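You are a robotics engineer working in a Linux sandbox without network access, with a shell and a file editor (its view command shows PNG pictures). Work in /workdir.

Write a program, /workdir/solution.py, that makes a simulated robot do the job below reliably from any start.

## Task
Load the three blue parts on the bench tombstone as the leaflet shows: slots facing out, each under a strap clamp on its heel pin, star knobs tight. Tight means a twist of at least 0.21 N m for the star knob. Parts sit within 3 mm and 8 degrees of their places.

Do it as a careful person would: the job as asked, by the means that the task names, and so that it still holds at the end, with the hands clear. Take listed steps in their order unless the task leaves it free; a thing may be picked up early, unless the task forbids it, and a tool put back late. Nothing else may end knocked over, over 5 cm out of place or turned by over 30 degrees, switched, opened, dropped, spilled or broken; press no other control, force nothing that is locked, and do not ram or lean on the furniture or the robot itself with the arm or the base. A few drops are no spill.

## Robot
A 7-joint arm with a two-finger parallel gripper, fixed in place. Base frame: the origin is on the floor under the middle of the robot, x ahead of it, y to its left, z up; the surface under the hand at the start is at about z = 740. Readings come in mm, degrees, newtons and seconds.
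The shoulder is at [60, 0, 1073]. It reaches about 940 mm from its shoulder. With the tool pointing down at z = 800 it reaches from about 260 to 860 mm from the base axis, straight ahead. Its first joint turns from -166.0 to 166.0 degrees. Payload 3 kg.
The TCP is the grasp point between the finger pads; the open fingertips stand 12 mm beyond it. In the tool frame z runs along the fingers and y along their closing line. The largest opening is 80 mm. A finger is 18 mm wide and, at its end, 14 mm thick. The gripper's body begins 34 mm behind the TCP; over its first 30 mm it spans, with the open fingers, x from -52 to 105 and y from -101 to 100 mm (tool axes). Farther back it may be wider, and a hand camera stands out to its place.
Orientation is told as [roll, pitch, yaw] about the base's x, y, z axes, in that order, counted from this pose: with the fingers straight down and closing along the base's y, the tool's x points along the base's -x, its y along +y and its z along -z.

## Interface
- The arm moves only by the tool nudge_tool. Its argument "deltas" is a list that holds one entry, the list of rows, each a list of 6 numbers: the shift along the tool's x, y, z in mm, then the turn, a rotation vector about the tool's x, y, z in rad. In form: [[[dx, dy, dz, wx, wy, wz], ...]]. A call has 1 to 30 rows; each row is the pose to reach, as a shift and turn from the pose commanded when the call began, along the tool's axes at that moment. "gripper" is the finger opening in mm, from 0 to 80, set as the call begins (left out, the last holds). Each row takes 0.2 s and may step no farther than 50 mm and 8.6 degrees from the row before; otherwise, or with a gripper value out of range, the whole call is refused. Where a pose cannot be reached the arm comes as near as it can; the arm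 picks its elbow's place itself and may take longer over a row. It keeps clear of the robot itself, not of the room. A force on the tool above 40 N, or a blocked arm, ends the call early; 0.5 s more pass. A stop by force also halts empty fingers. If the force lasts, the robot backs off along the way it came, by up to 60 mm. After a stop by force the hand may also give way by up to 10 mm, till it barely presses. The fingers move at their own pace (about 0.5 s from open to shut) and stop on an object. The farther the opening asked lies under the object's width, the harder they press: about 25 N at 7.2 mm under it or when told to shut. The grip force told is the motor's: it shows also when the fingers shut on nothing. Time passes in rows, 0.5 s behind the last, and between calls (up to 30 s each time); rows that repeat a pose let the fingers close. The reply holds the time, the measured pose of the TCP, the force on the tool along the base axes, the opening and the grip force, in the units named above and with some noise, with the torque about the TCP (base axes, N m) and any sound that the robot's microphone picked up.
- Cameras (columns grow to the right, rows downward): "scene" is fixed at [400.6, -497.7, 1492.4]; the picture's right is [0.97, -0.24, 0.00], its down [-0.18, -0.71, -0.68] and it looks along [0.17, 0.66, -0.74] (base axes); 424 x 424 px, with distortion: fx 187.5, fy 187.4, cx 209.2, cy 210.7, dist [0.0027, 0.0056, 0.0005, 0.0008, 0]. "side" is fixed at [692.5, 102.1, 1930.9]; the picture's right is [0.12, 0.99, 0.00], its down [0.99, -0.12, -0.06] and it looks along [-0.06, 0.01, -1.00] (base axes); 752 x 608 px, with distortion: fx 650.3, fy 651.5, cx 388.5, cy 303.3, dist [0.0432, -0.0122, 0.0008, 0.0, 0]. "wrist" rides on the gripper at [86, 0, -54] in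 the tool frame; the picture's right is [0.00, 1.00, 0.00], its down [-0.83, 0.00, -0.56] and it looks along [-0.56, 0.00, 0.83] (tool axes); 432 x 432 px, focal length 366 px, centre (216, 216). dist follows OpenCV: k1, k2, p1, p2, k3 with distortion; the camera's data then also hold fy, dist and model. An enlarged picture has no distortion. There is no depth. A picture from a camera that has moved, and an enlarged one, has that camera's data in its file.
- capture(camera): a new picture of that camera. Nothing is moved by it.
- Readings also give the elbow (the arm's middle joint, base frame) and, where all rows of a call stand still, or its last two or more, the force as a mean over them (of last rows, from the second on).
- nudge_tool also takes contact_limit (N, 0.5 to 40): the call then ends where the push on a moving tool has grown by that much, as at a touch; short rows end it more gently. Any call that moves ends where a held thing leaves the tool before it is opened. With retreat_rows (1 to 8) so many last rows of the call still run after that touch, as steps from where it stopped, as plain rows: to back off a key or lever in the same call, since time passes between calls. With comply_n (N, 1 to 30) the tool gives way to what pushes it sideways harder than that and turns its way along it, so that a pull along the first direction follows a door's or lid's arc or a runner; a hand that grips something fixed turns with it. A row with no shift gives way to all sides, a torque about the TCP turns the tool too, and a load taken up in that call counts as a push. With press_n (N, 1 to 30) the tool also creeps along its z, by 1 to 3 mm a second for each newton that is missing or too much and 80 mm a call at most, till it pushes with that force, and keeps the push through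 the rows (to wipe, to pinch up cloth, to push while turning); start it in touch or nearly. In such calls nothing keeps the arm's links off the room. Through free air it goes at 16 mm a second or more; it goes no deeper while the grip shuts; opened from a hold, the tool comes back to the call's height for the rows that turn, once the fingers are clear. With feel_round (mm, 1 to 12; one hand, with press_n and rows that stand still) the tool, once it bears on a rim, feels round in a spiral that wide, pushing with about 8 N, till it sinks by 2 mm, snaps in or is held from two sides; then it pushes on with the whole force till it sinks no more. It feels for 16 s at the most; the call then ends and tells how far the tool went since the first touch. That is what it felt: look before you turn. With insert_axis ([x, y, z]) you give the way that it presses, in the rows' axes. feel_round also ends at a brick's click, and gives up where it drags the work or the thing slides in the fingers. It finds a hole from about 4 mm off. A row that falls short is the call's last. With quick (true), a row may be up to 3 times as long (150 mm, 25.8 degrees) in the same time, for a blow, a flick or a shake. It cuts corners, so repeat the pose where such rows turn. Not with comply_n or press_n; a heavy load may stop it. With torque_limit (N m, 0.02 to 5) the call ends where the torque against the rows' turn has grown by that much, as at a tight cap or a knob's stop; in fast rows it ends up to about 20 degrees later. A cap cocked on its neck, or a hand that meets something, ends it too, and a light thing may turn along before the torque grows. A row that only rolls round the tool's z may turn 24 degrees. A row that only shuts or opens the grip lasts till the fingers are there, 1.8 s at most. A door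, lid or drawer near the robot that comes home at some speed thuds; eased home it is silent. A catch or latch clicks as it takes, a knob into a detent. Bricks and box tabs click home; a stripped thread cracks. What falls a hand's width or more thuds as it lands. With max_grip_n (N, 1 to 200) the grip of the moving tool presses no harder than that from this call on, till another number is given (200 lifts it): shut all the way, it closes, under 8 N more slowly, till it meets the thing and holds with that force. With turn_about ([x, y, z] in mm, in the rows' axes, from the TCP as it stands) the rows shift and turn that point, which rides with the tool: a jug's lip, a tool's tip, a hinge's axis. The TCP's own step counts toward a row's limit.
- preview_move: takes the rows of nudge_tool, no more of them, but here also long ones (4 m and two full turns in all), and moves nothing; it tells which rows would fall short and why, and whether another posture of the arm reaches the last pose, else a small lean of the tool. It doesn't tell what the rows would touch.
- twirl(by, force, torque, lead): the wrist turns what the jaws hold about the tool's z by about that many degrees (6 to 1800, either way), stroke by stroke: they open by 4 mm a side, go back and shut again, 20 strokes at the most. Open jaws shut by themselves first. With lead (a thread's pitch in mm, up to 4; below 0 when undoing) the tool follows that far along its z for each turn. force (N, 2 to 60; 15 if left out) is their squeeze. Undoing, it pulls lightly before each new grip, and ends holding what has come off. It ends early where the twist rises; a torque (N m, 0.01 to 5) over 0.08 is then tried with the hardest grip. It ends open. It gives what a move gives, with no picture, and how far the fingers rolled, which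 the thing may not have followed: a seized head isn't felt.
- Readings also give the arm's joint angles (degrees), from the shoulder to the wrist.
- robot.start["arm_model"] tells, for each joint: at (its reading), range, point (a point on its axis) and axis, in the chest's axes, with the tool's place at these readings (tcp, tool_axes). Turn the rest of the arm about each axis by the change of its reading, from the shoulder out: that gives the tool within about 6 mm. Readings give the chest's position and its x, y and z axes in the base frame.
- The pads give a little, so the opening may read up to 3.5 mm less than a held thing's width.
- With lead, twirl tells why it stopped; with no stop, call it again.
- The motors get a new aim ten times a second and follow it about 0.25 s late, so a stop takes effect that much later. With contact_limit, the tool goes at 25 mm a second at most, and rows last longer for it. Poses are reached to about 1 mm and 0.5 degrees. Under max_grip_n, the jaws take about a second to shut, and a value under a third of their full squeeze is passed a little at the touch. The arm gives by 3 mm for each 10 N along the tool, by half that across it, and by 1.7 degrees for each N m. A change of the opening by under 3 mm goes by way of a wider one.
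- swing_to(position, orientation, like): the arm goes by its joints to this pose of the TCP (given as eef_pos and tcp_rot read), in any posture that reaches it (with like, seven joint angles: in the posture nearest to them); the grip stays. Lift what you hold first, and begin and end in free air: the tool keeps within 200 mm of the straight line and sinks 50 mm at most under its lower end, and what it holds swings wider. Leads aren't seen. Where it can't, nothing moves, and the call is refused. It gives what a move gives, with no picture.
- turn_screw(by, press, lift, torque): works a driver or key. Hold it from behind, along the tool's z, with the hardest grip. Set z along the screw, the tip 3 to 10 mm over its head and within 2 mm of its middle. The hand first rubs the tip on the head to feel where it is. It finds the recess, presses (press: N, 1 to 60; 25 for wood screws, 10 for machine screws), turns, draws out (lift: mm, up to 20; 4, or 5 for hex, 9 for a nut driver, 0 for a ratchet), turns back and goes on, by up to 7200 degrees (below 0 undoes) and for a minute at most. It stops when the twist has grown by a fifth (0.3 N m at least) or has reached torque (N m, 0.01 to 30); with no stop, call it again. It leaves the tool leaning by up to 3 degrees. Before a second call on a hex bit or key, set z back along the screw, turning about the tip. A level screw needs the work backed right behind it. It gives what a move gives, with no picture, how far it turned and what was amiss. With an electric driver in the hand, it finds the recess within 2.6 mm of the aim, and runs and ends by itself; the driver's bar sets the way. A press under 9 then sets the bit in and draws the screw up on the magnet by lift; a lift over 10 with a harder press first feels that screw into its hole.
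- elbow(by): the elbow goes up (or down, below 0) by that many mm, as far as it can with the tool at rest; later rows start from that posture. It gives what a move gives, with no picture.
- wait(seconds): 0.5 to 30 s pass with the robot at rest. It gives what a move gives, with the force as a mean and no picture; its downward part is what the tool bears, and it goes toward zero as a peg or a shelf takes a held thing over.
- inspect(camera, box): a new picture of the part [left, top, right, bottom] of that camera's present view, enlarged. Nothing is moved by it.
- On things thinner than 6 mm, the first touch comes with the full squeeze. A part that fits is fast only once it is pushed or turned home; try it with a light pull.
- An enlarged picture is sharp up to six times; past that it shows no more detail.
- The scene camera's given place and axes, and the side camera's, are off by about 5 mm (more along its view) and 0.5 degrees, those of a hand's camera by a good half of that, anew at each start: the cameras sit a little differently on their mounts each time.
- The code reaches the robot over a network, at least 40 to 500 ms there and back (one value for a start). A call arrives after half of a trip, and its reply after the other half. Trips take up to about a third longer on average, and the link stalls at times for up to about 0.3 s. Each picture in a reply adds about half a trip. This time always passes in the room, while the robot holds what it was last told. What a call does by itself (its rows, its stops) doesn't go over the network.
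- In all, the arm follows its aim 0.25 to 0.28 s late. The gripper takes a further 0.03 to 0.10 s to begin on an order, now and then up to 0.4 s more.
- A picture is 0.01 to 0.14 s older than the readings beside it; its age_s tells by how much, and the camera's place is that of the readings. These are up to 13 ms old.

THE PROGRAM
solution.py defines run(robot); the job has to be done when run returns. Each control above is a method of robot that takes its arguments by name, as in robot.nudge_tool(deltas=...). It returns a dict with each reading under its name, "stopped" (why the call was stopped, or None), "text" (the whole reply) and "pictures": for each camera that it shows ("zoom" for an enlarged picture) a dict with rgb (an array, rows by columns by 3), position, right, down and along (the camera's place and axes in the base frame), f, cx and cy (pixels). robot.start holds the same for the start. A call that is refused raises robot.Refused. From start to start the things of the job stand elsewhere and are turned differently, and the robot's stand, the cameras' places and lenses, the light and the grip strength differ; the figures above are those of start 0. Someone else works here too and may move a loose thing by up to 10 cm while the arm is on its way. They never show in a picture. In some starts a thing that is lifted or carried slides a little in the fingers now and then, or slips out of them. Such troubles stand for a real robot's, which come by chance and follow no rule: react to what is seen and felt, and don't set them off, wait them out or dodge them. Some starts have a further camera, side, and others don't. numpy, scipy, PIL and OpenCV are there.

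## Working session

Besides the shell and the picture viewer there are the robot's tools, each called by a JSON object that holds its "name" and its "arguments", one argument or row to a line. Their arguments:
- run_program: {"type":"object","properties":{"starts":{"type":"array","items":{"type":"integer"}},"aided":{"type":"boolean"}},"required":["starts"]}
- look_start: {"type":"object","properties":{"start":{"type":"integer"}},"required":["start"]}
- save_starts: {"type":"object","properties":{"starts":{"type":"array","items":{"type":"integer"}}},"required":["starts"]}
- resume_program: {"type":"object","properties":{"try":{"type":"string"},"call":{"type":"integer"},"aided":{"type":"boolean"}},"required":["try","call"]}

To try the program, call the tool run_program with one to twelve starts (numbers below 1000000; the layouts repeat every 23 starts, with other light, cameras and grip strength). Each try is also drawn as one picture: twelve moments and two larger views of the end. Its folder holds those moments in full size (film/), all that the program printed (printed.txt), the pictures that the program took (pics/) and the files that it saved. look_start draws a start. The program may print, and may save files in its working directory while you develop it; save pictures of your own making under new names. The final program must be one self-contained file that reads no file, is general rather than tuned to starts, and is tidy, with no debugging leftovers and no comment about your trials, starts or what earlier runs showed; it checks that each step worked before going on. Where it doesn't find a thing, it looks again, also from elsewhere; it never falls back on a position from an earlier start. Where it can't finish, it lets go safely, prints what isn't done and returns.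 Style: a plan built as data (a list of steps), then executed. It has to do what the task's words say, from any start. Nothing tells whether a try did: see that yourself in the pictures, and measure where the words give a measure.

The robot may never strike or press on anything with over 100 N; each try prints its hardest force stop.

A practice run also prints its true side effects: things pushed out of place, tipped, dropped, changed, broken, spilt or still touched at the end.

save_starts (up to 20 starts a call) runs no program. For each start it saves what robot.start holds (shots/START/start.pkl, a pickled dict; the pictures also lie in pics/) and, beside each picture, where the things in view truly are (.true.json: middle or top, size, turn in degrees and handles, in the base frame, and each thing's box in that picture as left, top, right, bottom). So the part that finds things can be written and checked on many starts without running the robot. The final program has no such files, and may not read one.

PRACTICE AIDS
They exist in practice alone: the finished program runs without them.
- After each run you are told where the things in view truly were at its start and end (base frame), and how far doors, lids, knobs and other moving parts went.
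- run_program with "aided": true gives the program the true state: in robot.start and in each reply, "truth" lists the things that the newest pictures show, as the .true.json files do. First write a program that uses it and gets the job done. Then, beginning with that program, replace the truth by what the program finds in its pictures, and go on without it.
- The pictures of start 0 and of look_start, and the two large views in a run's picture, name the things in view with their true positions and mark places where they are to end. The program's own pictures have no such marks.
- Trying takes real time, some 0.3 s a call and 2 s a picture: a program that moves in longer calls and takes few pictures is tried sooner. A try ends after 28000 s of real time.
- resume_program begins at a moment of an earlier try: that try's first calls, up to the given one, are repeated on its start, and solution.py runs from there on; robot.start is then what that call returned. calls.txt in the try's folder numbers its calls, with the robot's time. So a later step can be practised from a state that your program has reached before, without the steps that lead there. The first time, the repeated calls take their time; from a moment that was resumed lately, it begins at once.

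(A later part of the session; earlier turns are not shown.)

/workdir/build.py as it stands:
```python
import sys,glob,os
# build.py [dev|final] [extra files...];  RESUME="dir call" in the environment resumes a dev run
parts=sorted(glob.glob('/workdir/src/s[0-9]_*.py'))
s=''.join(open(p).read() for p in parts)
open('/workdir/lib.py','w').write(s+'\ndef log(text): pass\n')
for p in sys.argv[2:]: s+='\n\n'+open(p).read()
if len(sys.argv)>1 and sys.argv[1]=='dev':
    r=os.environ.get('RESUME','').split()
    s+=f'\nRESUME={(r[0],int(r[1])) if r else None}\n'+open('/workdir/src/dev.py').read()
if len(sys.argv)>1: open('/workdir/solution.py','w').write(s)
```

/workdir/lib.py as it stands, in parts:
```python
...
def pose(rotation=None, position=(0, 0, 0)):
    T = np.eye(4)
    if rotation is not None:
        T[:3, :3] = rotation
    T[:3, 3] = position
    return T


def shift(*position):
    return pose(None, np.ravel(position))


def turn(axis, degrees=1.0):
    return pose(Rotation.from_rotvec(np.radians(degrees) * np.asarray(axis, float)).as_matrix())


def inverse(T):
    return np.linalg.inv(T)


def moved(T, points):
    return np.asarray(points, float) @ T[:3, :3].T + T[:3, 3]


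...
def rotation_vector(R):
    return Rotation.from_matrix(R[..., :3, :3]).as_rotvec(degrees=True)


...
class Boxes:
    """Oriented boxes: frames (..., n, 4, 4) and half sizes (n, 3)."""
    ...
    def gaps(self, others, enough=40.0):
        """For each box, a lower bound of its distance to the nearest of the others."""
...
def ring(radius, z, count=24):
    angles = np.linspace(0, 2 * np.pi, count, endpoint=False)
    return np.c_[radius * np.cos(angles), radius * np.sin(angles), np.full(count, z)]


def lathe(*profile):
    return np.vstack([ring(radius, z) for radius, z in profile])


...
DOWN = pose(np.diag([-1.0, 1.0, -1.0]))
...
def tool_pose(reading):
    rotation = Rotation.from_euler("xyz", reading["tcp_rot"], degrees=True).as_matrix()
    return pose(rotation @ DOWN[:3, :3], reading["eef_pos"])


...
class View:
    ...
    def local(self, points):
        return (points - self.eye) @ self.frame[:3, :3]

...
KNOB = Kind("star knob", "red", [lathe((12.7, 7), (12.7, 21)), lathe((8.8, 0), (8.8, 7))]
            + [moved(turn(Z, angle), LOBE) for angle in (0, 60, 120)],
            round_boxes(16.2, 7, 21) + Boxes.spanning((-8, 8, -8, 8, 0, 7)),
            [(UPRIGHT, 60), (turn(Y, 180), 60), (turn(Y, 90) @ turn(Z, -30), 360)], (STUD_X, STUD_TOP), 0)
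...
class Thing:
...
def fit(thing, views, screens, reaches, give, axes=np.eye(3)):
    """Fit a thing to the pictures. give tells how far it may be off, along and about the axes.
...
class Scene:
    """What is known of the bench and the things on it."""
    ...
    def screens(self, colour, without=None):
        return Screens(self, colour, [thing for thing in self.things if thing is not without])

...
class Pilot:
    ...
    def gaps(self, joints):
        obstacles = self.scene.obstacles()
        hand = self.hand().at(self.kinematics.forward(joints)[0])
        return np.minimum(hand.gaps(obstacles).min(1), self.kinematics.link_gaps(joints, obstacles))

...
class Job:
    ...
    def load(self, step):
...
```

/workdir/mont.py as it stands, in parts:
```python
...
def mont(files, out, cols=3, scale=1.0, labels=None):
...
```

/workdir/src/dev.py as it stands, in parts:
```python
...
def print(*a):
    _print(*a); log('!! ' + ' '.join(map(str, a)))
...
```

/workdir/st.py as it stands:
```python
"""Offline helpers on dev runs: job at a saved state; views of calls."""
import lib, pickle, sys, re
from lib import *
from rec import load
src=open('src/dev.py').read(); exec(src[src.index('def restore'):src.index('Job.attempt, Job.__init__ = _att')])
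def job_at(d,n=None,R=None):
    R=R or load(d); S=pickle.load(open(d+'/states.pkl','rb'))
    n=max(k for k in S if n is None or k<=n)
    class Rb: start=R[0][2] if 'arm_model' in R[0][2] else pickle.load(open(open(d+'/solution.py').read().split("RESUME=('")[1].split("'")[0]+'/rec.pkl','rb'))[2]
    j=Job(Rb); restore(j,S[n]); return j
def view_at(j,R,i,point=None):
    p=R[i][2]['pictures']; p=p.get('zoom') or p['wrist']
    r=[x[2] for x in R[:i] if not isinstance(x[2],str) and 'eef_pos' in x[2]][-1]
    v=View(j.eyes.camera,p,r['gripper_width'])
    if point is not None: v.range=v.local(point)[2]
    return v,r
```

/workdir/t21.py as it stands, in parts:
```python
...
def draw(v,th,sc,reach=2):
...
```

```bash
cd /workdir; cat src/s3_camera.py; cat rec.py t24.py mont.py
```

```text
# ---------------------------------------------------------------- pictures

COLOURS = {"blue": np.array([-1.0, 0, 1.0]), "gold": np.array([0, 1.8, -1.8]),
           "red": np.array([1.1, -1.6, 0.5]), "dark": np.full(3, -1 / 3)}


class View:
    """One picture of the wrist camera, with the tool's pose and opening at that time."""

    def __init__(self, camera, picture, opening, range_=None):
        self.camera = camera
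        self.rgb = picture["rgb"].astype(np.float32)
        self.size = np.array(self.rgb.shape[1::-1])
        self.focal = picture["f"]
        self.centre = np.array([picture["cx"], picture["cy"]])
        axes = Rotation.from_matrix(np.c_[picture["right"], picture["down"], picture["along"]]).as_matrix()
        self.told = pose(axes, picture["position"])
        self.opening = opening
        self.tints, self.purities = {}, {}
        self.place()
        self.range = range_ or max(self.eye[2] - TABLE_HEIGHT, 120)

    def place(self):
        """Work out the poses of tool and camera from the present calibration."""
        told = shift(self.camera.bias[:3]) @ turned_in_place(self.told, turn(self.camera.bias[3:]))
        self.tool = told @ inverse(CAMERA_MOUNT)
        self.frame = told @ self.camera.correction
        self.eye = self.frame[:3, 3]
        self.hand = fingers(self.opening).grown(1.5).at(self.tool)

    def local(self, points):
        return (points - self.eye) @ self.frame[:3, :3]

    def project(self, points):
        local = self.local(points)
        return self.centre + self.focal * local[..., :2] / np.maximum(local[..., 2:], 1)

    def rays(self, pixels):
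        flat = (np.asarray(pixels, float) - self.centre) / self.focal
        return np.concatenate([flat, np.ones_like(flat[..., :1])], -1) @ self.frame[:3, :3].T

    def scale(self, point):
        """Pixels per mm at a point."""
        return self.focal / max(self.local(point)[2], 1)

    def shows(self, pixels, border=2):
        return np.all((pixels > border) & (pixels < self.size - border), -1)

    def sees(self, points, boxes):
        """Which points are in the picture with none of the boxes or fingers before them."""
        seen = self.shows(self.project(points))
        seen[seen] = (boxes + self.hand).entries(self.eye, points[seen]) > 0.995
        return seen

    def tint(self, colour):
        """How much of a colour each pixel holds, counted from the bare table's brightness."""
        if colour not in self.tints:
            smooth = cv2.GaussianBlur(self.rgb, (0, 0), 0.6) / self.camera.white
            self.tints[colour] = smooth @ COLOURS[colour].astype(np.float32) / np.percentile(smooth.mean(2), 75)
        return self.tints[colour]

    def brightness(self):
        return 0.07 - self.tint("dark")

    def purity(self, colour):
        """About 1 where a pixel is of a colour, in light or in shade, and 0 where it isn't."""
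        if colour not in self.purities:
            grey = self.brightness()
            if colour == "dark":
                width = int(45 * self.focal / self.range)
                around = cv2.morphologyEx(grey, cv2.MORPH_CLOSE, np.ones((width, width)))
                coloured = np.maximum.reduce([self.tint(other) for other in ("blue", "gold", "red")])
                self.purities[colour] = 1.6 * (1 - grey / around) - 2 * np.maximum(coloured / grey - 0.15, 0)
            else:
                self.purities[colour] = self.tint(colour) / grey
        return self.purities[colour]

    def border(self, colour, pixels, normals, reach):
        """How far along each normal a patch of a colour ends, and whether it does end there."""
        purity = self.purity(colour)
        miss, height = self.edges(self.tint(colour) if colour == "dark" else np.clip(purity, 0, 1.1), pixels, normals, reach)
        sides = pixels + (miss + np.array([[-2.5], [2.5]]))[..., None] * normals
        inner, outer = self.sample(purity, sides)
        if colour != "dark":
            # Blur lets the brighter side of an edge spill over the darker one.
            miss += 0.6 * np.diff(np.log(self.sample(self.brightness(), sides)), axis=0)[0]
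        return miss, (height > 0.03) & (inner > np.maximum(outer, 0) + 0.25)

    def sample(self, image, pixels):
        return map_coordinates(image, [pixels[..., 1] - 0.5, pixels[..., 0] - 0.5], order=1, mode="nearest")

    def edges(self, image, pixels, normals, reach, either_way=False):
        """How far along each normal the image falls most steeply, and by how much."""
        step = max(0.5, reach / 10)
        offsets = np.arange(-np.ceil(reach / step) - 2, np.ceil(reach / step) + 3) * step
        line = pixels[:, None] + offsets[:, None] * normals[:, None]
        aside = normals[:, None, ::-1] * [1, -1]
        profile = self.sample(image, line + aside * np.array([-1, 0, 1])[:, None, None, None]).mean(0)
        fall = profile[:, :-2] - profile[:, 2:]
        if either_way:
            fall = np.abs(fall)
        peaks = (fall[:, 1:-1] >= fall[:, :-2]) & (fall[:, 1:-1] >= fall[:, 2:])
        best = np.argmax(peaks * fall[:, 1:-1] / (1 + (offsets[2:-2] / reach) ** 2), 1) + 1
        rows = np.arange(len(best))
        before, peak, after = fall[rows, best - 1], fall[rows, best], fall[rows, best + 1]
        fine = np.clip(0.5 * (before - after) / np.minimum(before - 2 * peak + after, -1e-6), -1, 1)
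        height = np.where(peaks[rows, best - 1], peak + 0.5 * (before + after), 0)
        return offsets[best + 1] + step * fine, height

    def rates(self, points, normals):
        """How far each point's image moves along its normal per mm that the point moves."""
        local = self.local(points)
        across = np.c_[normals, -np.sum(normals * local[:, :2], 1) / local[:, 2]]
        return self.focal / local[:, 2:] * across @ self.frame[:3, :3].T

    def outline(self, pieces, spacing):
        """Points on the outline of a body made of convex pieces, and the outward normals."""
        hulls = []
        for piece in pieces:
            flat = self.project(piece)
            order = cv2.convexHull(flat.astype(np.float32), returnPoints=False).ravel()
            if len(order) > 2:
                sides = np.roll(flat[order], -1, 0) - flat[order]
                hulls.append((piece[order], flat[order], unit(sides[:, ::-1] * [1, -1]), np.linalg.norm(sides, axis=1)))
        points, normals = [np.zeros((0, 3))], [np.zeros((0, 2))]
        for hull in hulls:
            corners, _, outward, lengths = hull
            ends = np.cumsum(lengths)
            along = np.arange(0.5, min(ends[-1] / spacing, 150)) * max(spacing, ends[-1] / 150)
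            side = np.minimum(np.searchsorted(ends, along), len(ends) - 1)
            share = (ends[side] - along) / np.maximum(lengths[side], 1e-6)
            found = corners[(side + 1) % len(corners)] * (1 - share[:, None]) + corners[side] * share[:, None]
            beyond = self.project(found) + 0.3 * outward[side]
            free = np.ones(len(found), bool)
            for other in hulls:
                if other is not hull:
                    free &= (beyond @ other[2].T - np.sum(other[1] * other[2], 1)).max(1) > 0
            points.append(found[free])
            normals.append(outward[side][free])
        return np.vstack(points), np.vstack(normals)

    def silhouette(self, pieces):
        mask = np.zeros(self.rgb.shape[:2], np.uint8)
        for piece in pieces:
            if self.local(piece)[:, 2].min() > 5:
                hull = cv2.convexHull((self.project(piece) - 0.5).astype(np.float32))
                cv2.fillConvexPoly(mask, np.round(hull * 8).astype(np.int32), 1, shift=3)
        return mask


class Camera:
    """The wrist camera. Its told pose is a little off, both on its mount and in the room."""

    def __init__(self, arm):
        self.arm = arm
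        first = arm.robot.start["pictures"]["wrist"]
        self.focal, self.size = first["f"], first["rgb"].shape[0]
        self.correction = np.eye(4)
        self.bias = np.zeros(6)
        self.white = np.ones(3)
        self.misreadings = []

    def take(self, point=None, span=None):
        """A picture; with a point, one enlarged to about that many mm round it."""
        box = range_ = None
        if point is not None:
            local = moved(inverse(self.arm.tool @ CAMERA_MOUNT @ self.correction), point)
            range_ = local[2]
            half = int(max(self.focal * span / range_, self.size / 5) / 2)
            if half < 0.42 * self.size:
                middle = np.clip(self.size / 2 + self.focal * local[:2] / local[2], half, self.size - half)
                box = np.r_[middle - half, middle + half].astype(int).tolist()
        if box:
            picture = self.arm.robot.inspect(camera="wrist", box=box)["pictures"]["zoom"]
        else:
            picture = self.arm.robot.capture(camera="wrist")["pictures"]["wrist"]
        view = View(self, picture, self.arm.opening, range_)
        expected = self.arm.tool @ CAMERA_MOUNT
        self.misreadings.append(np.r_[expected[:3, 3] - view.told[:3, 3], rotation_vector(expected @ inverse(view.told))])
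        return view

    def balance(self, views):
        """Take the room's bias from the tool's readings, and white from the grey bench."""
        self.bias = np.mean(self.misreadings, 0)
        pixels = np.vstack([view.rgb[::4, ::4].reshape(-1, 3) for view in views])
        grey = pixels.mean(1)
        bright = pixels[grey > np.percentile(grey, 50)]
        self.white = np.median(bright / bright.mean(1, keepdims=True), 0)
        for view in views:
            view.tints, view.purities = {}, {}
            view.place()


# ---------------------------------------------------------------- finding the tombstone

def guess_bench(view):
    """Match the plan of the tombstone's dark plates with a picture taken from above."""
    cell, cells, half = 5.0, 200, 72
    ray = view.rays(view.centre)
    level = TABLE_HEIGHT + 18
    corner = view.eye + ray * (level - view.eye[2]) / ray[2] - [cell * cells / 2, cell * cells / 2, 0]
    grid = corner + cell * np.stack([*np.meshgrid(np.arange(cells), np.arange(cells)), np.zeros((cells, cells))], -1)
    seen = view.sees(grid, Boxes())
    plan = (np.clip(view.sample(view.tint("dark"), view.project(grid)) * 4 + 2.7, -1, 1) * seen).astype(np.float32)

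    pattern = np.zeros((2 * half + 1, 2 * half + 1), np.float32)
    hidden = Boxes.spanning((-10, 125, -160, 160, 0, 0))
    for boxes, value in ((PALLET.grown(18), -1), (PALLET, 1), (PLATE, -1), (LEDGE, 1), (hidden, 0)):
        for corners in boxes.corners():
            low, high = (np.round(c[:2] / cell).astype(int) + half for c in (corners.min(0), corners.max(0)))
            pattern[low[1]:high[1], low[0]:high[0]] = value
    best = (-np.inf, None)
    for yaw in range(-180, 180, 3):
        turned = cv2.warpAffine(pattern, cv2.getRotationMatrix2D((half, half), -yaw, 1), pattern.shape)
        match = cv2.filter2D(plan, -1, turned, borderType=cv2.BORDER_CONSTANT) / np.abs(pattern).sum()
        _, score, _, (column, row) = cv2.minMaxLoc(match)
        if score > best[0]:
            best = (score, shift(*grid[row, column, :2], TABLE_HEIGHT) @ turn(Z, yaw))
    return best


def fixture_marks():
    """Points on the tombstone's sharp edges, outward directions, and which are rims of dark discs."""
    marks = []
    for box, count in ((BLOCK, 24), (PLATE, 10)):
        top = box.corners()[0][[1, 5, 7, 3]]
        for start, end in zip(top, np.roll(top, -1, 0)):
            shares = np.linspace(0.05, 0.95, count if start[0] == end[0] else count // 2)
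            marks += [[*(start + s * (end - start)), *unit(np.cross(end - start, Z)), 0] for s in shares]
    discs = [(HOLE_X, y, BLOCK_TOP, 5.7, 20) for y in STATIONS] + [(-50.2, y, 40.9, 5.3, 10) for y in (-135, -45, 45, 135)]
    for x, y, z, radius, count in discs:
        marks += [[*(out * radius + [x, y, z]), *out, 1] for out in ring(1, 0, count)]
    marks = np.array(marks)
    return marks[:, :3], marks[:, 3:6], marks[:, 6] > 0


def fit_bench(views, bench, reaches, calibrate=False):
    """Fit the bench's pose, and if asked the camera's mount, to the tombstone's edges.

    Returns the pose and the share of the expected edges that were found."""
    camera = views[0].camera
    marks, outward, disc = fixture_marks()
    for reach in reaches:
        rows, misses, weights = [], [], []
        for view in views:
            dark = view.tint("dark")
            points = moved(bench, marks)
            along = unit(view.project(moved(bench, marks + 0.1 * np.cross(Z, outward))) - view.project(points))
            normals = along[:, ::-1] * [-1, 1]
            groups = [(points[disc], normals[disc], False, 1.0), (points[~disc], normals[~disc], True, 0.7),
                      (*view.outline(PALLET.at(bench).corners(), 12), False, 0.3)]
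            for points, normals, either_way, trust in groups:
                seen = view.sees(points, FIXTURE.grown(-0.6).at(bench))
                points, normals = points[seen], normals[seen]
                if not len(points):
                    continue
                miss, height = view.edges(dark, view.project(points), normals, reach, either_way)
                rates = view.rates(points, normals)
                own = -rates @ view.frame[:3, :3]
                spin = np.cross(points - bench[:3, 3], rates)[:, 2:]
                rows.append(np.c_[rates, np.radians(spin), own, np.radians(np.cross(view.local(points), own))])
                misses.append(miss)
                weights.append(trust * (height > 0.05))
        if not rows:
            return bench, 0.0
        rows, misses, weights = np.vstack(rows), np.concatenate(misses), np.concatenate(weights)
        stiffness = np.diag([1e-3, 1e-3, 0.02, 1e-3] + [0.02 if calibrate else 1e9] * 6)
        change = np.zeros(10)
        for _ in range(4):
            weighted = rows.T * weights / (1 + ((misses - rows @ change) / (reach / 4)) ** 2)
            change = np.linalg.solve(weighted @ rows + stiffness, weighted @ misses)
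        bench = shift(change[:3]) @ bench @ turn(Z, change[3])
        camera.correction = camera.correction @ shift(change[4:7]) @ turn(change[7:])
        for view in views:
            view.place()
    return bench, float(np.mean((weights > 0) & (np.abs(misses - rows @ change) < 1)))


def find_leaflet(views, bench):
    """Match the leaflet's large drawings with pictures of the back of the bench."""
    cell = 8.0
    up, along = np.meshgrid(np.arange(14, 230, cell), np.arange(-480, 480, cell), indexing="ij")
    grid = np.stack([up, along, np.zeros_like(up)], -1)
    own = np.abs(along[0]) < 208
    pattern = np.zeros(up.shape, np.float32)
    for u0, u1, v0, v1, shade in LEAFLET_DRAWINGS:
        pattern[(up > u0) & (up < u1) & (along > v0) & (along < v1)] = shade
    best = (-np.inf, None)
    for x in range(150, 310, 6):
        for yaw in range(-16, 17, 2):
            board = bench @ shift(x, -170, 0) @ turn(Z, yaw) @ turn(Y, -LEAFLET_SLOPE)
            pixels = [view.project(moved(board, grid)) for view in views]
            seen = np.array([view.shows(p) for view, p in zip(views, pixels)])
            shades = np.array([view.sample(view.tint("dark"), p) + 1 for view, p in zip(views, pixels)])
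            plan = (np.sum(shades * seen, 0) / (seen.sum(0) + 0.5)).astype(np.float32)
            match = cv2.matchTemplate(plan, pattern[:, own], cv2.TM_CCOEFF_NORMED)[0]
            if match.max() > best[0]:
                best = (match.max(), board @ shift(0, (np.argmax(match) - np.argmax(own)) * cell, 0))
    return best
import pickle,glob
def load(d):
    out=[]
    with open(d+'/rec.pkl','rb') as f:
        while True:
            try: out.append(pickle.load(f))
            except EOFError: break
    return out
def pics(d):
    """(picture, last reading) pairs"""
    R=load(d); last=R[0][2]; out=[]
    for n,kw,r in R[1:]:
        if isinstance(r,str): continue
        if n in('capture','inspect'): out.append((r['pictures']['wrist' if n=='capture' else 'zoom'],last))
        elif 'eef_pos' in r: last=r
    return R[0][2],out
from st import *
from mont import mont
ims=[];labs=[]
for n in (3,18,13):
    d=f'runs/019_start{n}'; R=load(d); j=job_at(d,R=R); c=0
    for i,(nm,kw,r) in enumerate(R):
        if nm in('inspect','capture') and i>250:
            v,rd=view_at(j,R,i)
            if 29<rd['gripper_width']<33 and c<3: ims.append(v.rgb.astype(np.uint8)[...,::-1].copy()); labs.append(f'{n}:{i}'); c+=1
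    if n==3:
        P=[i for i,x in enumerate(R) if x[0]=='inspect'][-2:]
        for i in P:
            v,_=view_at(j,R,i); ims.append(cv2.resize(v.rgb[150:282,150:282],(432,432),interpolation=cv2.INTER_CUBIC).clip(0,255).astype(np.uint8)[...,::-1].copy()); labs.append('dropped')
        print([(t.kind.name,t.middle.round(1),t.pose[:3,2].round(2)) for t in j.scene.loose(KNOB)])
mont(ims,'v/a.png',4,1,labs)
import sys, cv2, numpy as np
def mont(files, out, cols=3, scale=1.0, labels=None):
    ims=[]
    for i,f in enumerate(files):
        im=cv2.imread(f) if isinstance(f,str) else f
        if im is None: im=np.zeros((10,10,3),np.uint8)
        im=cv2.resize(im,None,fx=scale,fy=scale,interpolation=cv2.INTER_CUBIC if scale>1 else cv2.INTER_AREA)
        lab = labels[i] if labels else (f[-28:] if isinstance(f,str) else str(i))
        cv2.putText(im,lab,(3,14),cv2.FONT_HERSHEY_SIMPLEX,0.45,(0,255,255),1)
        ims.append(im)
    h=max(i.shape[0] for i in ims); w=max(i.shape[1] for i in ims)
    rows=(len(ims)+cols-1)//cols
    M=np.zeros((rows*h,cols*w,3),np.uint8)
    for k,im in enumerate(ims):
        r,c=divmod(k,cols); M[r*h:r*h+im.shape[0],c*w:c*w+im.shape[1]]=im
    cv2.imwrite(out,M)
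if __name__=='__main__':
    mont(sys.argv[4:],sys.argv[1],int(sys.argv[2]),float(sys.argv[3]))
```

```bash
cd /workdir; grep -n -A40 "load star knob" runs/019_start16/log.txt | head -90 | cut -c1-330
```

```text
131:load star knob at the middle station (722 s)
132-   [call 322]
133-  star knob at [ 470.  -393.3  750.5] cost 0.0 lean 0 grasp [ 0.  0. 14.]
134-  confirm 0.76 [-0.3 -0.5 -0. ] 0.0
135-  gripped 31.7 off [-0.5 -0.1  0.2]
136-  firm 0.84 [ 0.55 -0.01  0.2 ] [ 0.   0.2 -0. ]
137-  slid 0.89 [ 0.4  -0.02  0.19] [0.  2.6 0. ]
138-  entry off [ 0.5 -0.1 -0.4]
139-  left -0.5 early 0.0 off [-0.1  0.3 -0.5] force [0.3, 1.6, 0.6]
140-  turned [-1.4 -0.5 -1. ] [-4.3, 2.2, -2.0] [0.25, 0.12, -0.01] None [ 51.4  17.3 -41.5 122.   16.9  46.4 119.5]
141-  pulled False [-1.4 -0.5 -0.9] [-2.1, 2.3, 0.1]
142-  twirl z 936.5 fingers rolled: 900.0 | strokes: 6
143-  test [ 0.2  0.1 29.7] [0.0, 0.0, -0.01] None 31.5
144:load star knob at the left station (848 s)
145-   [call 350]
146:!! load star knob at the left station: no free way
147:load star knob at the left station (848 s)
148-   [call 350]
149:!! load star knob at the left station: no free way
150:load star knob at the left station (852 s)
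151-   [call 352]
152:!! load star knob at the left station: no free way
153:load star knob at the left station (855 s)
154-   [call 354]
155:!! load star knob at the left station: no free way
156:load star knob at the left station (859 s)
157-   [call 356]
158:!! load star knob at the left station: no free way
159:load star knob at the left station (863 s)
160-   [call 358]
161:!! load star knob at the left station: no free way
162:load star knob at the left station (866 s)
163-   [call 360]
164:!! load star knob at the left station: no free way
165:load star knob at the left station (870 s)
166-   [call 362]
167:!! load star knob at the left station: no free way
168:!! Not done: load star knob at the left station; load star knob at the right station; inspect star knob; withdraw
```

```bash
cd /workdir; export OMP_NUM_THREADS=1 OPENBLAS_NUM_THREADS=1; python3 build.py; cat > t25.py <<'E'
from st import *
R=load('runs/019_start16')
for i,(n,kw,r) in enumerate(R):
    if n=='twirl':
        print(i,kw); print(r['text']); print({k:v for k,v in r.items() if k not in('text','pictures')})
j=job_at('runs/019_start16',R=R)
print(j.arm.joints, j.arm.kinematics.low, j.arm.kinematics.high, j.arm.tool[:3,3], j.pilot.gaps(j.arm.joints[None]))
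print(R[0][2]['arm_model']['range'])
E
python3 t25.py; python3 - <<'E'
import pickle
import os
print(os.listdir('/workdir/runs/009_start0'))
print(open('/workdir/runs/009_start0/printed.txt').read()[-2500:])
E
```

```text
346 {'by': 1800, 'force': 15, 'torque': 0.3, 'lead': 1.25}
clock: 836.4
eef_pos: [616.1, 109.9, 936.5]
tcp_rot: [-0.3, -0.4, -120.6]
ft_force: [0.4, 0.7, -0.6]
mean force: [0.12, 0.06, 0.17]
wrist_torque: [-0.01, -0.02, 0.0]
gripper_width: 48.8
finger_force: 0.0
joint angles: [56.5, 19.2, -46.6, 121.8, 19.0, 46.8, 118.7]
elbow: [198.9, 96.9, 1351.4]
chest position: [0.2, 0.0, 1072.9]
chest axes: [[1.0, 0.0, 0.0], [0.0, 1.0, 0.0], [0.0, 0.0, 1.0]]
fingers rolled: 900.0
strokes: 6
{'stopped': None, 'clock': 836.4, 'eef_pos': [616.1, 109.9, 936.5], 'tcp_rot': [-0.3, -0.4, -120.6], 'ft_force': [0.4, 0.7, -0.6], 'mean force': [0.12, 0.06, 0.17], 'wrist_torque': [-0.01, -0.02, 0.0], 'gripper_width': 48.8, 'finger_force': 0.0, 'joint angles': [56.5, 19.2, -46.6, 121.8, 19.0, 46.8, 118.7], 'elbow': [198.9, 96.9, 1351.4], 'chest position': [0.2, 0.0, 1072.9], 'chest axes': [[1.0, 0.0, 0.0], [0.0, 1.0, 0.0], [0.0, 0.0, 1.0]], 'fingers rolled': 900.0, 'strokes': 6}
[ 83.8  74.  -91.4 116.4  74.8  84.4 118.3] [-160.  -95. -160.   36. -160.  -29. -205.] [160.  95. 160. 170. 160. 175. 115.] [615.9 109.9 936.4] [5.15111286]
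[[-164.0, 164.0], [-99.0, 99.0], [-164.0, 164.0], [6.0, 174.0], [-164.0, 164.0], [-33.0, 179.0], [-209.0, 119.0]]
['log.txt', 'film', 'calls.txt', 'solution.py', 'data.pkl', 'printed.txt', 'pics', 'film.png']
```

```bash
cd /workdir; cut -c1-400 runs/009_start0/log.txt | tail -40; grep -n "twirl" runs/009_start0/solution.py runs/009_start0/calls.txt | cut -c1-300
```

```text
mean force: [0.23, -0.22, -0.06]
wrist_torque: [0.01, 0.01, 0.0]
gripper_width: 48.9
finger_force: 0.0
joint angles: [40.3, 24.2, -32.4, 110.9, 17.5, 49.9, 118.9]
elbow: [233.3, 90.7, 1331.6]
chest position: [-0.0, -0.1, 1073.1]
chest axes: [[1.0, 0.0, 0.0], [0.0, 1.0, 0.0], [0.0, 0.0, 1.0]]
fingers rolled: 1020.0
strokes: 7
twirl [666.1, 110.1, 932.9] [0.2, 0.6, -120.5] [-0.3, -0.5, 0.0] [-0.01, -0.01, 0.0] 48.5 0.1  {'mean force': [-0.16, -0.07, -0.14], 'fingers rolled': 900.0, 'strokes': 6}
clock: 223.3
eef_pos: [666.1, 110.1, 932.9]
tcp_rot: [0.2, 0.6, -120.5]
ft_force: [-0.3, -0.5, 0.0]
mean force: [-0.16, -0.07, -0.14]
wrist_torque: [-0.01, -0.01, 0.0]
gripper_width: 48.5
finger_force: 0.1
joint angles: [41.3, 24.3, -33.2, 111.7, 18.0, 48.4, 119.0]
elbow: [234.7, 93.0, 1333.6]
chest position: [-0.0, -0.1, 1073.1]
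chest axes: [[1.0, 0.0, 0.0], [0.0, 1.0, 0.0], [0.0, 0.0, 1.0]]
fingers rolled: 900.0
strokes: 6
twirl [665.7, 110.4, 931.1] [0.5, -0.4, -41.0] [-1.3, -0.1, 0.9] [-0.01, 0.03, 0.01] 48.8 0.1  {'mean force': [0.07, 0.45, -0.2], 'fingers rolled': 700.0, 'strokes': 6}
clock: 286.6
eef_pos: [665.7, 110.4, 931.1]
tcp_rot: [0.5, -0.4, -41.0]
ft_force: [-1.3, -0.1, 0.9]
mean force: [0.07, 0.45, -0.2]
wrist_torque: [-0.01, 0.03, 0.01]
gripper_width: 48.8
finger_force: 0.1
joint angles: [18.5, 20.9, -8.6, 112.5, 4.2, 46.3, 48.6]
elbow: [244.4, 45.7, 1335.7]
chest position: [-0.0, -0.1, 1073.1]
chest axes: [[1.0, 0.0, 0.0], [0.0, 1.0, 0.0], [0.0, 0.0, 1.0]]
fingers rolled: 700.0
strokes: 6
runs/009_start0/solution.py:27:        a.last=robot.twirl(by=1080,force=15,torque=0.3,lead=1.25); show('twirl'); print(a.last['text'],file=L); snap('tw')
runs/009_start0/calls.txt:65:65 160.4 s twirl
runs/009_start0/calls.txt:67:67 223.3 s twirl
runs/009_start0/calls.txt:69:69 286.6 s twirl
```

```bash
cd /workdir; export OMP_NUM_THREADS=1 OPENBLAS_NUM_THREADS=1; cat t23.py; cat t21.py; python3 t24.py
```

```text
from t21 import *
import copy
def run(idx,pieces):
    out=[]
    for i in idx:
        v,th,sc,tool,bench=got[i]; k=copy.copy(th.kind); k.pieces=pieces; th=Thing(k,th.pose)
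        S=Scene(); S.bench=bench; S.leaflet=Boxes(); sc=S.screens(k.colour)
        f,q=fit(th,[v],sc,(12,9,6,4,3,2,1.5,1),np.array([8,.3,8,.5,15,1]),tool[:3,:3])
        foot=(f.pose[:3,3]-th.pose[:3,3])@tool[:3,:3] if th.pose[2,2]>0 else (moved(f.pose,[0,0,104])-moved(th.pose,[0,0,104]))@tool[:3,:3]
        out.append(f"{q:.2f} {foot[[0,2]].round(1)} {(rotation_vector(f.pose@inverse(th.pose))@tool[:3,:3])[1]:.1f}")
    return ' | '.join(out)
for w,c in ((26,0),(26,1),(26,1.5),(25.7,1),(25.6,1.2)):
    print(w,c,run([0,1,2,4,5],bevelled(Boxes.spanning((-14,14,-23.5,23.5,0,104),(-14,-9,-w,w,0,104),(9,14,-w,w,0,104)),c)))
for r,c in ((4.9,0),(4.9,1),(4.8,.5),(4.8,1),(4.7,.5),(4.7,1)):
    print(r,c,run([6,7,9],[lathe((8.9-c,16),(8.9,16+c),(8.9,32.7),(7.6,34)),lathe((r-c,0),(r,c),(r,16))]))
from lib import *
import pickle,sys
from mont import mont
got=pickle.load(open('v/inhand.pkl','rb'))
def draw(v,th,sc,reach=2):
    s=v.scale(th.middle); im=v.rgb.clip(0,255).astype(np.uint8)[...,::-1].copy(); k=432/im.shape[0]; im=cv2.resize(im,(432,432),interpolation=cv2.INTER_AREA)
    P,N=v.outline(th.pieces,max(2*s,2)); px=v.project(P)
    seen=v.sees(P,sc.before)&(v.sample(sc.unclear(v),px+2*N)<.5)
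    m,hh=v.border(th.kind.colour,px,N,max(reach*s,2))
    for p,n_,mm,ok,h_ in zip(px,N,m,seen,hh):
        cv2.circle(im,tuple((p*k-.5).round().astype(int)),1,(0,255,0) if ok else (0,0,255),-1)
        if ok and h_: cv2.circle(im,tuple(((p+mm*n_)*k-.5).round().astype(int)),1,(255,255,255),-1)
    return im,f'{np.median(m[seen&hh])/s if (seen&hh).any() else 0:.2f}mm s={s:.1f} {v.size}'
if __name__=='__main__':
    ims,labs=zip(*[draw(*g[:3]) for g in got[:14]])
    idx=[0,1,4,5,6,7,9,10,11,12,13]
    mont([ims[i] for i in idx],'v/a.png',4,1,[f'{i} '+labs[i] for i in idx])
[('star knob', array([ 532.4, -184.2,  750.5]), array([ 0., -0., -1.]))]
```

View /workdir/v/a.png

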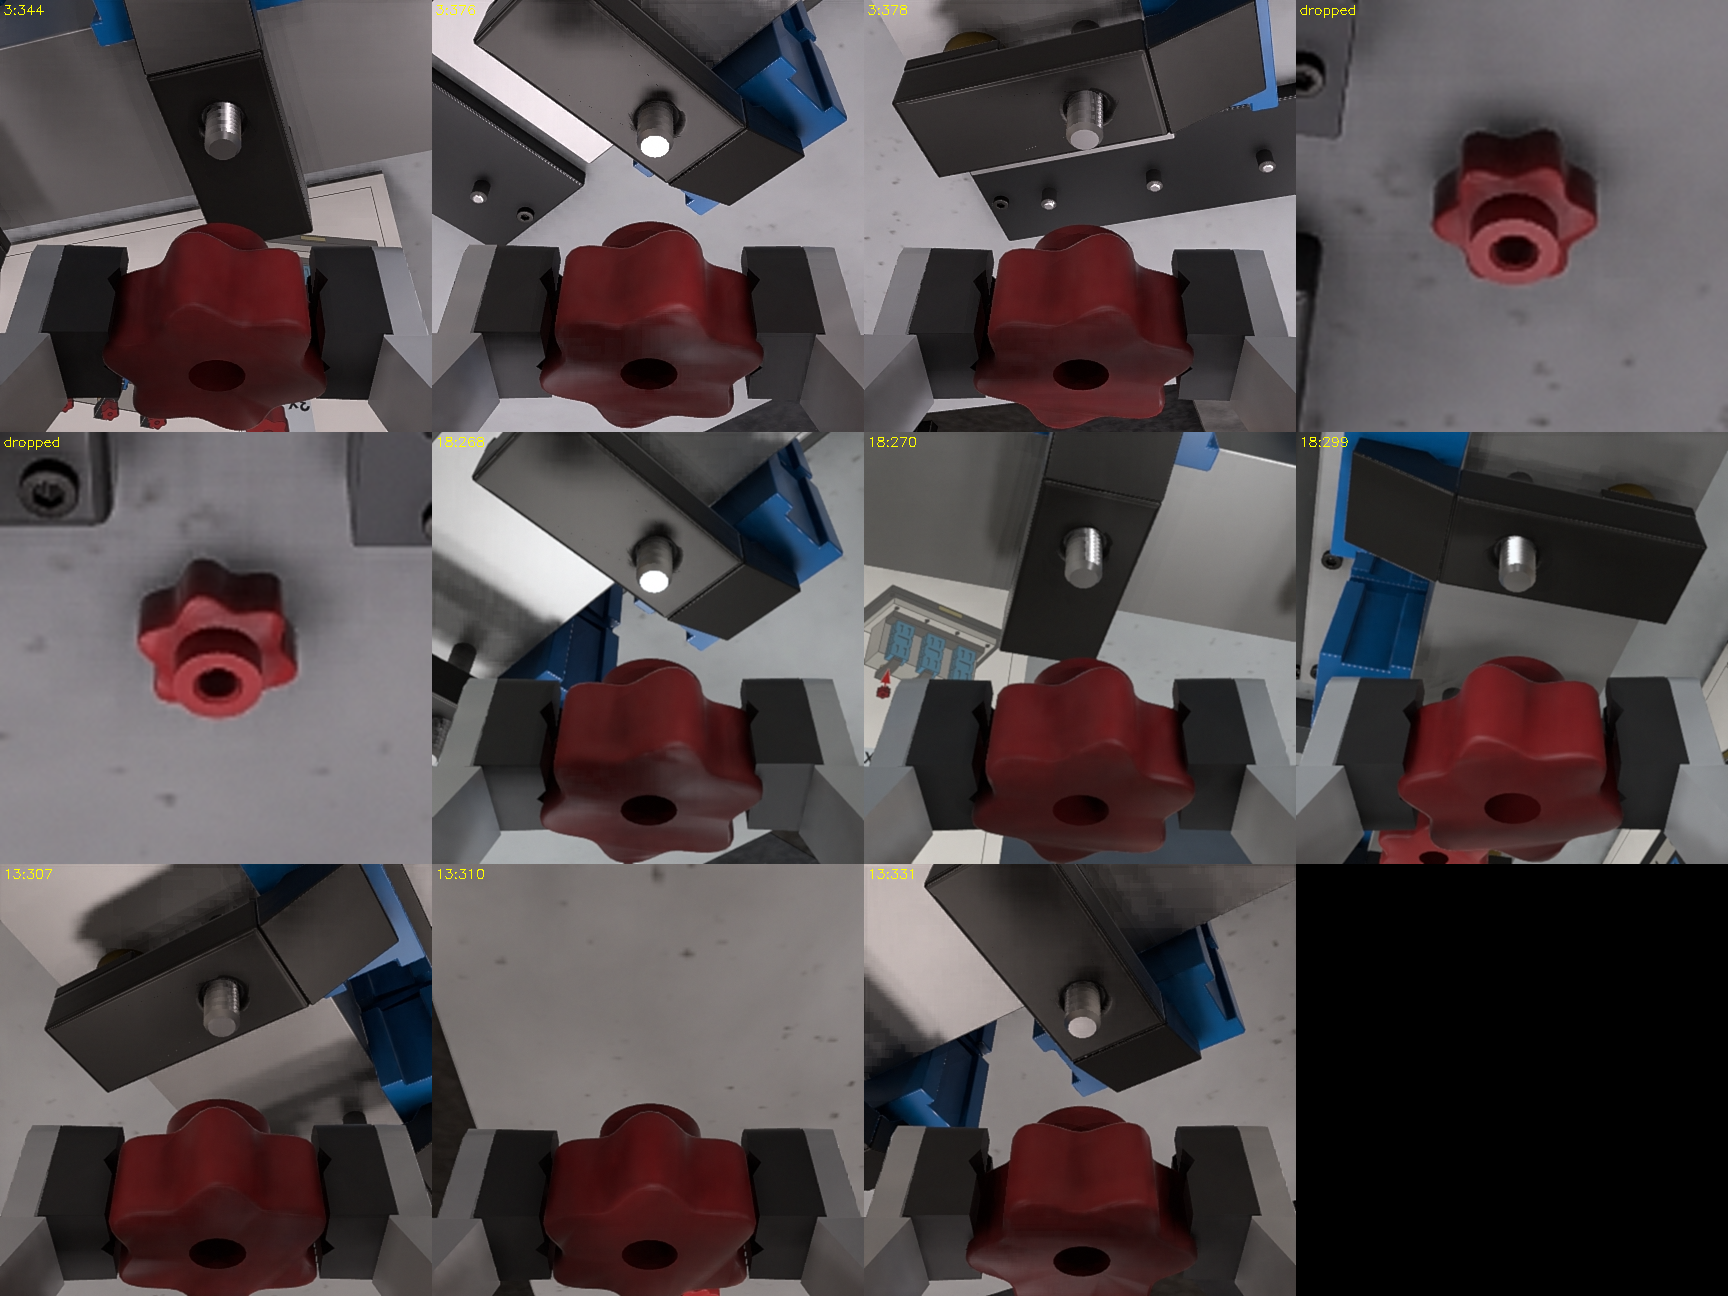

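```bash
cd /workdir; export OMP_NUM_THREADS=1 OPENBLAS_NUM_THREADS=1; cat > t26.py <<'E'
from st import *
from mont import mont
import copy
got=[]
for n in (3,18,13,16):
    d=f'runs/019_start{n}'; R=load(d); j=job_at(d,R=R)
    for i,(nm,kw,r) in enumerate(R):
        if nm in('inspect',) and i>250:
            v,rd=view_at(j,R,i)
            if 29<rd['gripper_width']<33:
                tool=tool_pose(rd); v.range=v.local(tool[:3,3])[2]; got.append((v,tool,j.scene.bench,f'{n}:{i}'))
pickle.dump(got,open('v/knobs.pkl','wb')) if 0 else None
def model(b,tip=16.7,rl=4.5,val=12.7,hub=8.8,hb=0,z0=7,z1=21):
    prof=lambda r:((r-b,z0),(r-.3*b,z0+.3*b),(r,z0+b),(r,z1-b),(r-.3*b,z1-.3*b),(r-b,z1))
    lobe=np.vstack([ring(r,z,12)+[x,0,0] for x in(rl-tip,tip-rl) for r,z in prof(rl)])
    return [lathe(*prof(val)),lathe((hub-hb,0),(hub,hb),(hub,7))]+[moved(turn(Z,a),lobe) for a in(0,60,120)]
def run(pieces,show=False):
    out=[];ims=[]
    for v,tool,bench,lab in got:
        k=copy.copy(KNOB); k.pieces=pieces
        S=Scene(); S.bench=bench; S.leaflet=Boxes(); sc=S.screens('red')
        best=max((fit(Thing(k,tool@DOWN@shift(0,0,-14)@turn(Z,y)),[v],sc,(3,2,1.5,1),np.array([1,.3,.5,.3,.3,20]),tool[:3,:3]) for y in (0,15,30,45)),key=lambda r:r[1])
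        f,q=fit(best[0],[v],sc,(4,3,2,1.5,1),np.array([8,.3,8,.5,15,10]),tool[:3,:3])
        rel=inverse(tool)@f.pose
        out.append([best[1],q,*(inverse(tool)@best[0].pose)[[0,2],3],*rel[[0,2],3],(rotation_vector(f.pose@inverse(best[0].pose))@tool[:3,:3])[1]])
        if show:
            from t21 import draw
            ims.append(draw(v,best[0],sc)[0])
    out=np.array(out)
    if show: mont(ims[:8],'v/a.png',4,1); print(out.round(2))
    return out.mean(0).round(2),out[:,-1].std().round(1)
if __name__=='__main__':
  print(len(got))
  for kw in (dict(b=0),dict(b=1),dict(b=2),dict(b=3),dict(b=2,rl=3.5),dict(b=2,rl=5.2),dict(b=2,tip=17),dict(b=2,hb=1),dict(b=2,hub=9.1),dict(b=2,val=13.1)):
    print(kw,*run(model(**kw)))
  run(model(2),True)
E
python3 t26.py
```

```text
12
{'b': 0} [ 0.73  0.89  0.14 14.1   1.85 13.15  5.01] 0.8
{'b': 1} [ 0.84  0.91  0.   13.91  1.96 12.8   2.77] 0.5
{'b': 2} [ 0.71  0.9   0.08 13.8   2.49 12.13  0.64] 0.6
{'b': 3} [ 0.53  0.87  0.13 13.91  2.77 11.48 -2.5 ] 1.1
{'b': 2, 'rl': 3.5} [ 0.62  0.86  0.12 13.84  2.54 11.91 -0.87] 1.8
{'b': 2, 'rl': 5.2} [7.900e-01 9.100e-01 1.000e-02 1.381e+01 2.430e+00 1.227e+01 1.630e+00] 0.4
{'b': 2, 'tip': 17} [7.400e-01 8.800e-01 1.000e-02 1.381e+01 2.490e+00 1.218e+01 1.360e+00] 0.4
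{'b': 2, 'hb': 1} [ 0.59  0.88  0.1  13.85  5.06 10.84  3.04] 1.2
{'b': 2, 'hub': 9.1} [ 0.78  0.9  -0.05 13.78  1.37 12.65 -0.48] 0.7
{'b': 2, 'val': 13.1} [ 0.78  0.92  0.07 13.79  2.23 12.32  0.68] 0.5
[[ 0.62  0.8   0.26 13.87  2.51 12.17  0.25]
 [ 0.77  0.99  0.24 13.77  3.08 11.93  1.11]
 [ 0.72  0.98  0.17 13.74  3.32 11.72  0.66]
 [ 0.73  0.99 -0.57 13.53  2.23 11.58  1.66]
 [ 0.61  0.84 -0.25 13.72  2.18 12.03 -0.69]
 [ 0.67  0.78  0.18 13.84  2.31 12.45  0.87]
 [ 0.85  0.95  0.14 13.75  1.85 12.62  0.61]
 [ 0.58  0.94 -0.31 13.65  2.3  11.49  0.38]
 [ 0.76  0.91  0.48 13.95  2.59 12.72  0.97]
 [ 0.71  0.76  0.3  13.93  2.07 12.71  0.21]
 [ 0.71  0.85 -0.07 13.95  2.58 11.66  0.88]
 [ 0.8   0.97  0.43 13.88  2.8  12.51  0.81]]
```

View /workdir/v/a.png

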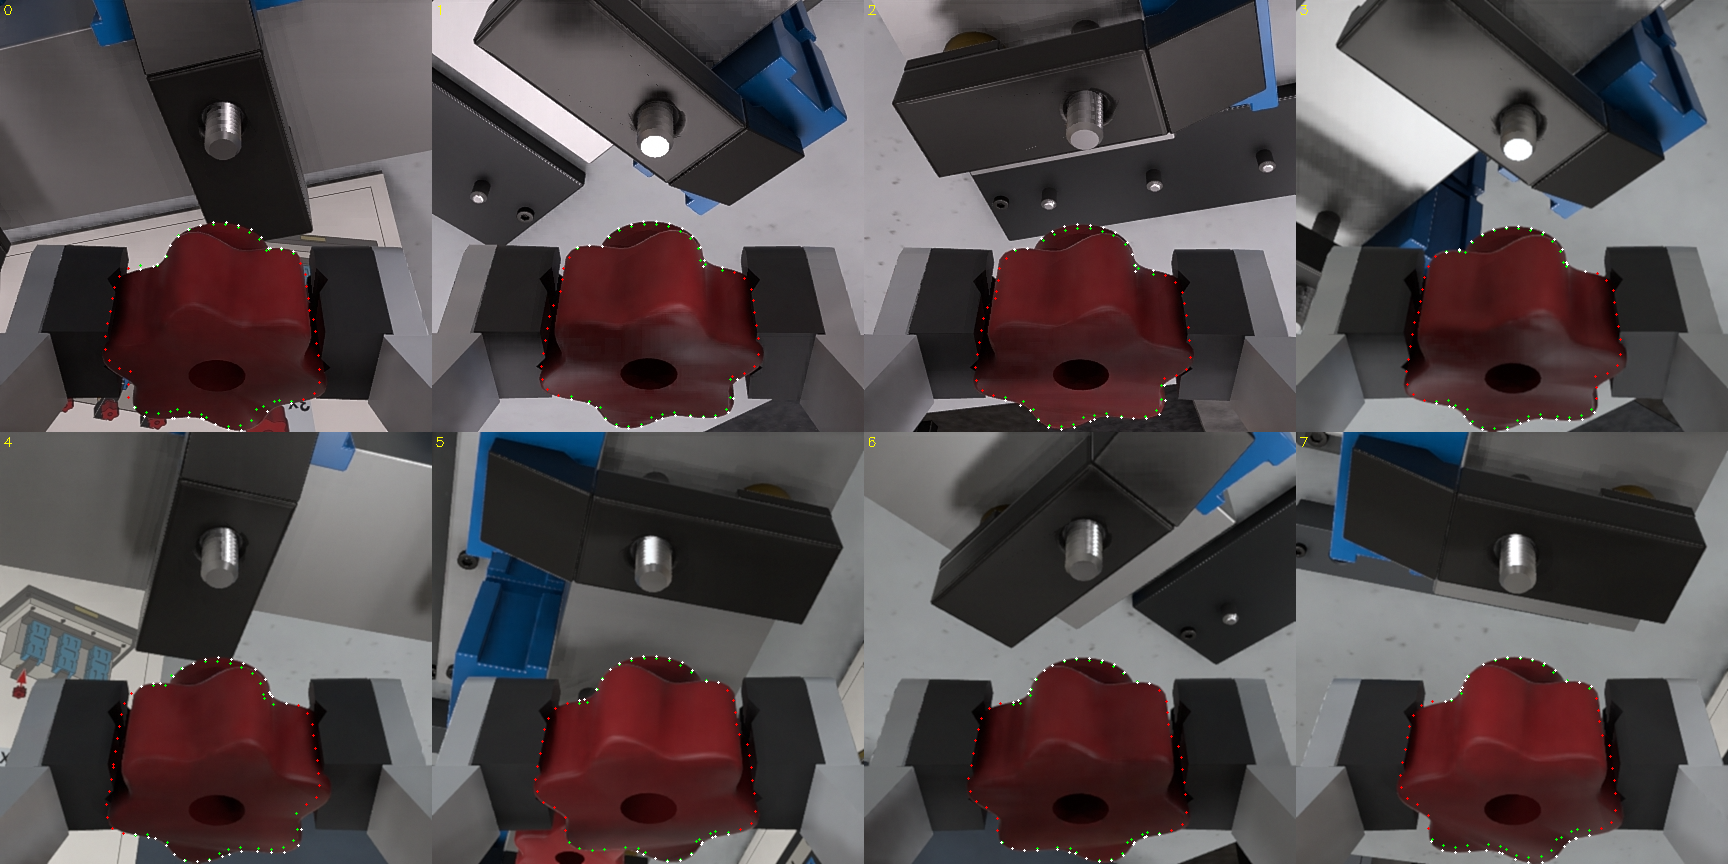

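```bash
cd /workdir; export OMP_NUM_THREADS=1 OPENBLAS_NUM_THREADS=1; cat > t27.py <<'E'
from t26 import *
for kw in (dict(b=1.5,hub=9.1,val=13.2,tip=17,rl=5),dict(b=1.2,hub=9.0,val=13.2,tip=17,rl=4.5),dict(b=1.5,hub=9.2,val=13.2,tip=17,rl=4.5),dict(b=1.5,hub=9.1,val=13.2,tip=16.8,rl=5),dict(b=1.8,hub=9.1,val=13.3,tip=17,rl=5),dict(b=1.5,hub=9.1,val=13.2,tip=17,rl=5,z0=7.5),dict(b=1.5,hub=9.1,val=13.2,tip=17,rl=5,z1=21.5),dict(b=1.2,hub=9.1,val=13.2,tip=16.8,rl=4.5,z0=7.3),dict(b=1.5,hub=9.3,val=13.3,tip=17,rl=5)):
    print(kw,*run(model(**kw)))
E
python3 t27.py
```

```text
{'b': 1.5, 'hub': 9.1, 'val': 13.2, 'tip': 17, 'rl': 5} [ 0.89  0.92 -0.12 13.91  1.07 13.21  2.02] 0.4
{'b': 1.2, 'hub': 9.0, 'val': 13.2, 'tip': 17, 'rl': 4.5} [ 0.89  0.9  -0.08 13.94  1.46 13.08  2.77] 0.5
{'b': 1.5, 'hub': 9.2, 'val': 13.2, 'tip': 17, 'rl': 4.5} [ 0.9   0.92 -0.16 13.88  0.67 13.36  1.12] 0.7
{'b': 1.5, 'hub': 9.1, 'val': 13.2, 'tip': 16.8, 'rl': 5} [ 0.9   0.93 -0.12 13.89  1.06 13.18  1.66] 0.5
{'b': 1.8, 'hub': 9.1, 'val': 13.3, 'tip': 17, 'rl': 5} [ 0.9   0.93 -0.11 13.86  1.12 13.08  1.35] 0.4
{'b': 1.5, 'hub': 9.1, 'val': 13.2, 'tip': 17, 'rl': 5, 'z0': 7.5} [ 0.91  0.93 -0.04 13.91  0.6  13.46  0.39] 0.5
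{'b': 1.5, 'hub': 9.1, 'val': 13.2, 'tip': 17, 'rl': 5, 'z1': 21.5} [ 0.85  0.93 -0.1  14.09  0.32 14.03  2.7 ] 0.4
{'b': 1.2, 'hub': 9.1, 'val': 13.2, 'tip': 16.8, 'rl': 4.5, 'z0': 7.3} [ 0.93  0.93 -0.06 13.92  0.57 13.52  0.72] 0.5
{'b': 1.5, 'hub': 9.3, 'val': 13.3, 'tip': 17, 'rl': 5} [ 0.91  0.92 -0.24 13.93  0.42 13.56  1.36] 0.5
```

```bash
cd /workdir; for n in 3 13 16 18; do echo == $n; grep -n "!!" runs/019_start$n/log.txt | uniq -f1 | cut -c1-150 | head; done; grep -n "!!" runs/018_start0/log.txt | head -5; grep -B12 -A8 "slipped\|not seen" runs/019_start3/log.txt | cut -c1-140 | head -70
```

```text
== 3
36:!! load blue part at the right station: the blue part did not come up well
161:!! load star knob at the right station: the star knob did not come up well
165:!! load star knob at the right station: the star knob cannot be reached
184:!! Not done: load star knob at the right station; inspect star knob; withdraw
== 13
27:!! load blue part at the right station: the blue part is not where it was
141:!! load star knob at the middle station: no place to set the star knob down as it is held
160:!! Not done: load star knob at the middle station; load star knob at the left station; load star knob at the right station; inspect star knob; wit
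== 16
28:!! load blue part at the right station: the blue part did not come up well
85:!! load strap clamp at the middle station: the strap clamp is not where it was
91:!! load strap clamp at the middle station: the strap clamp did not come up well
146:!! load star knob at the left station: no free way
168:!! Not done: load star knob at the left station; load star knob at the right station; inspect star knob; withdraw
== 18
154:!! load star knob at the right station: no place to set the star knob down as it is held
176:!! Not done: load star knob at the right station; inspect star knob; withdraw
103:!! load strap clamp at the left station: the strap clamp is not seen in the hand
107:!! load strap clamp at the left station: the strap clamp is not seen in the hand
111:!! load strap clamp at the left station: the strap clamp is not seen in the hand
115:!! load strap clamp at the left station: the strap clamp is not seen in the hand
119:!! load strap clamp at the left station: the strap clamp is not seen in the hand
```

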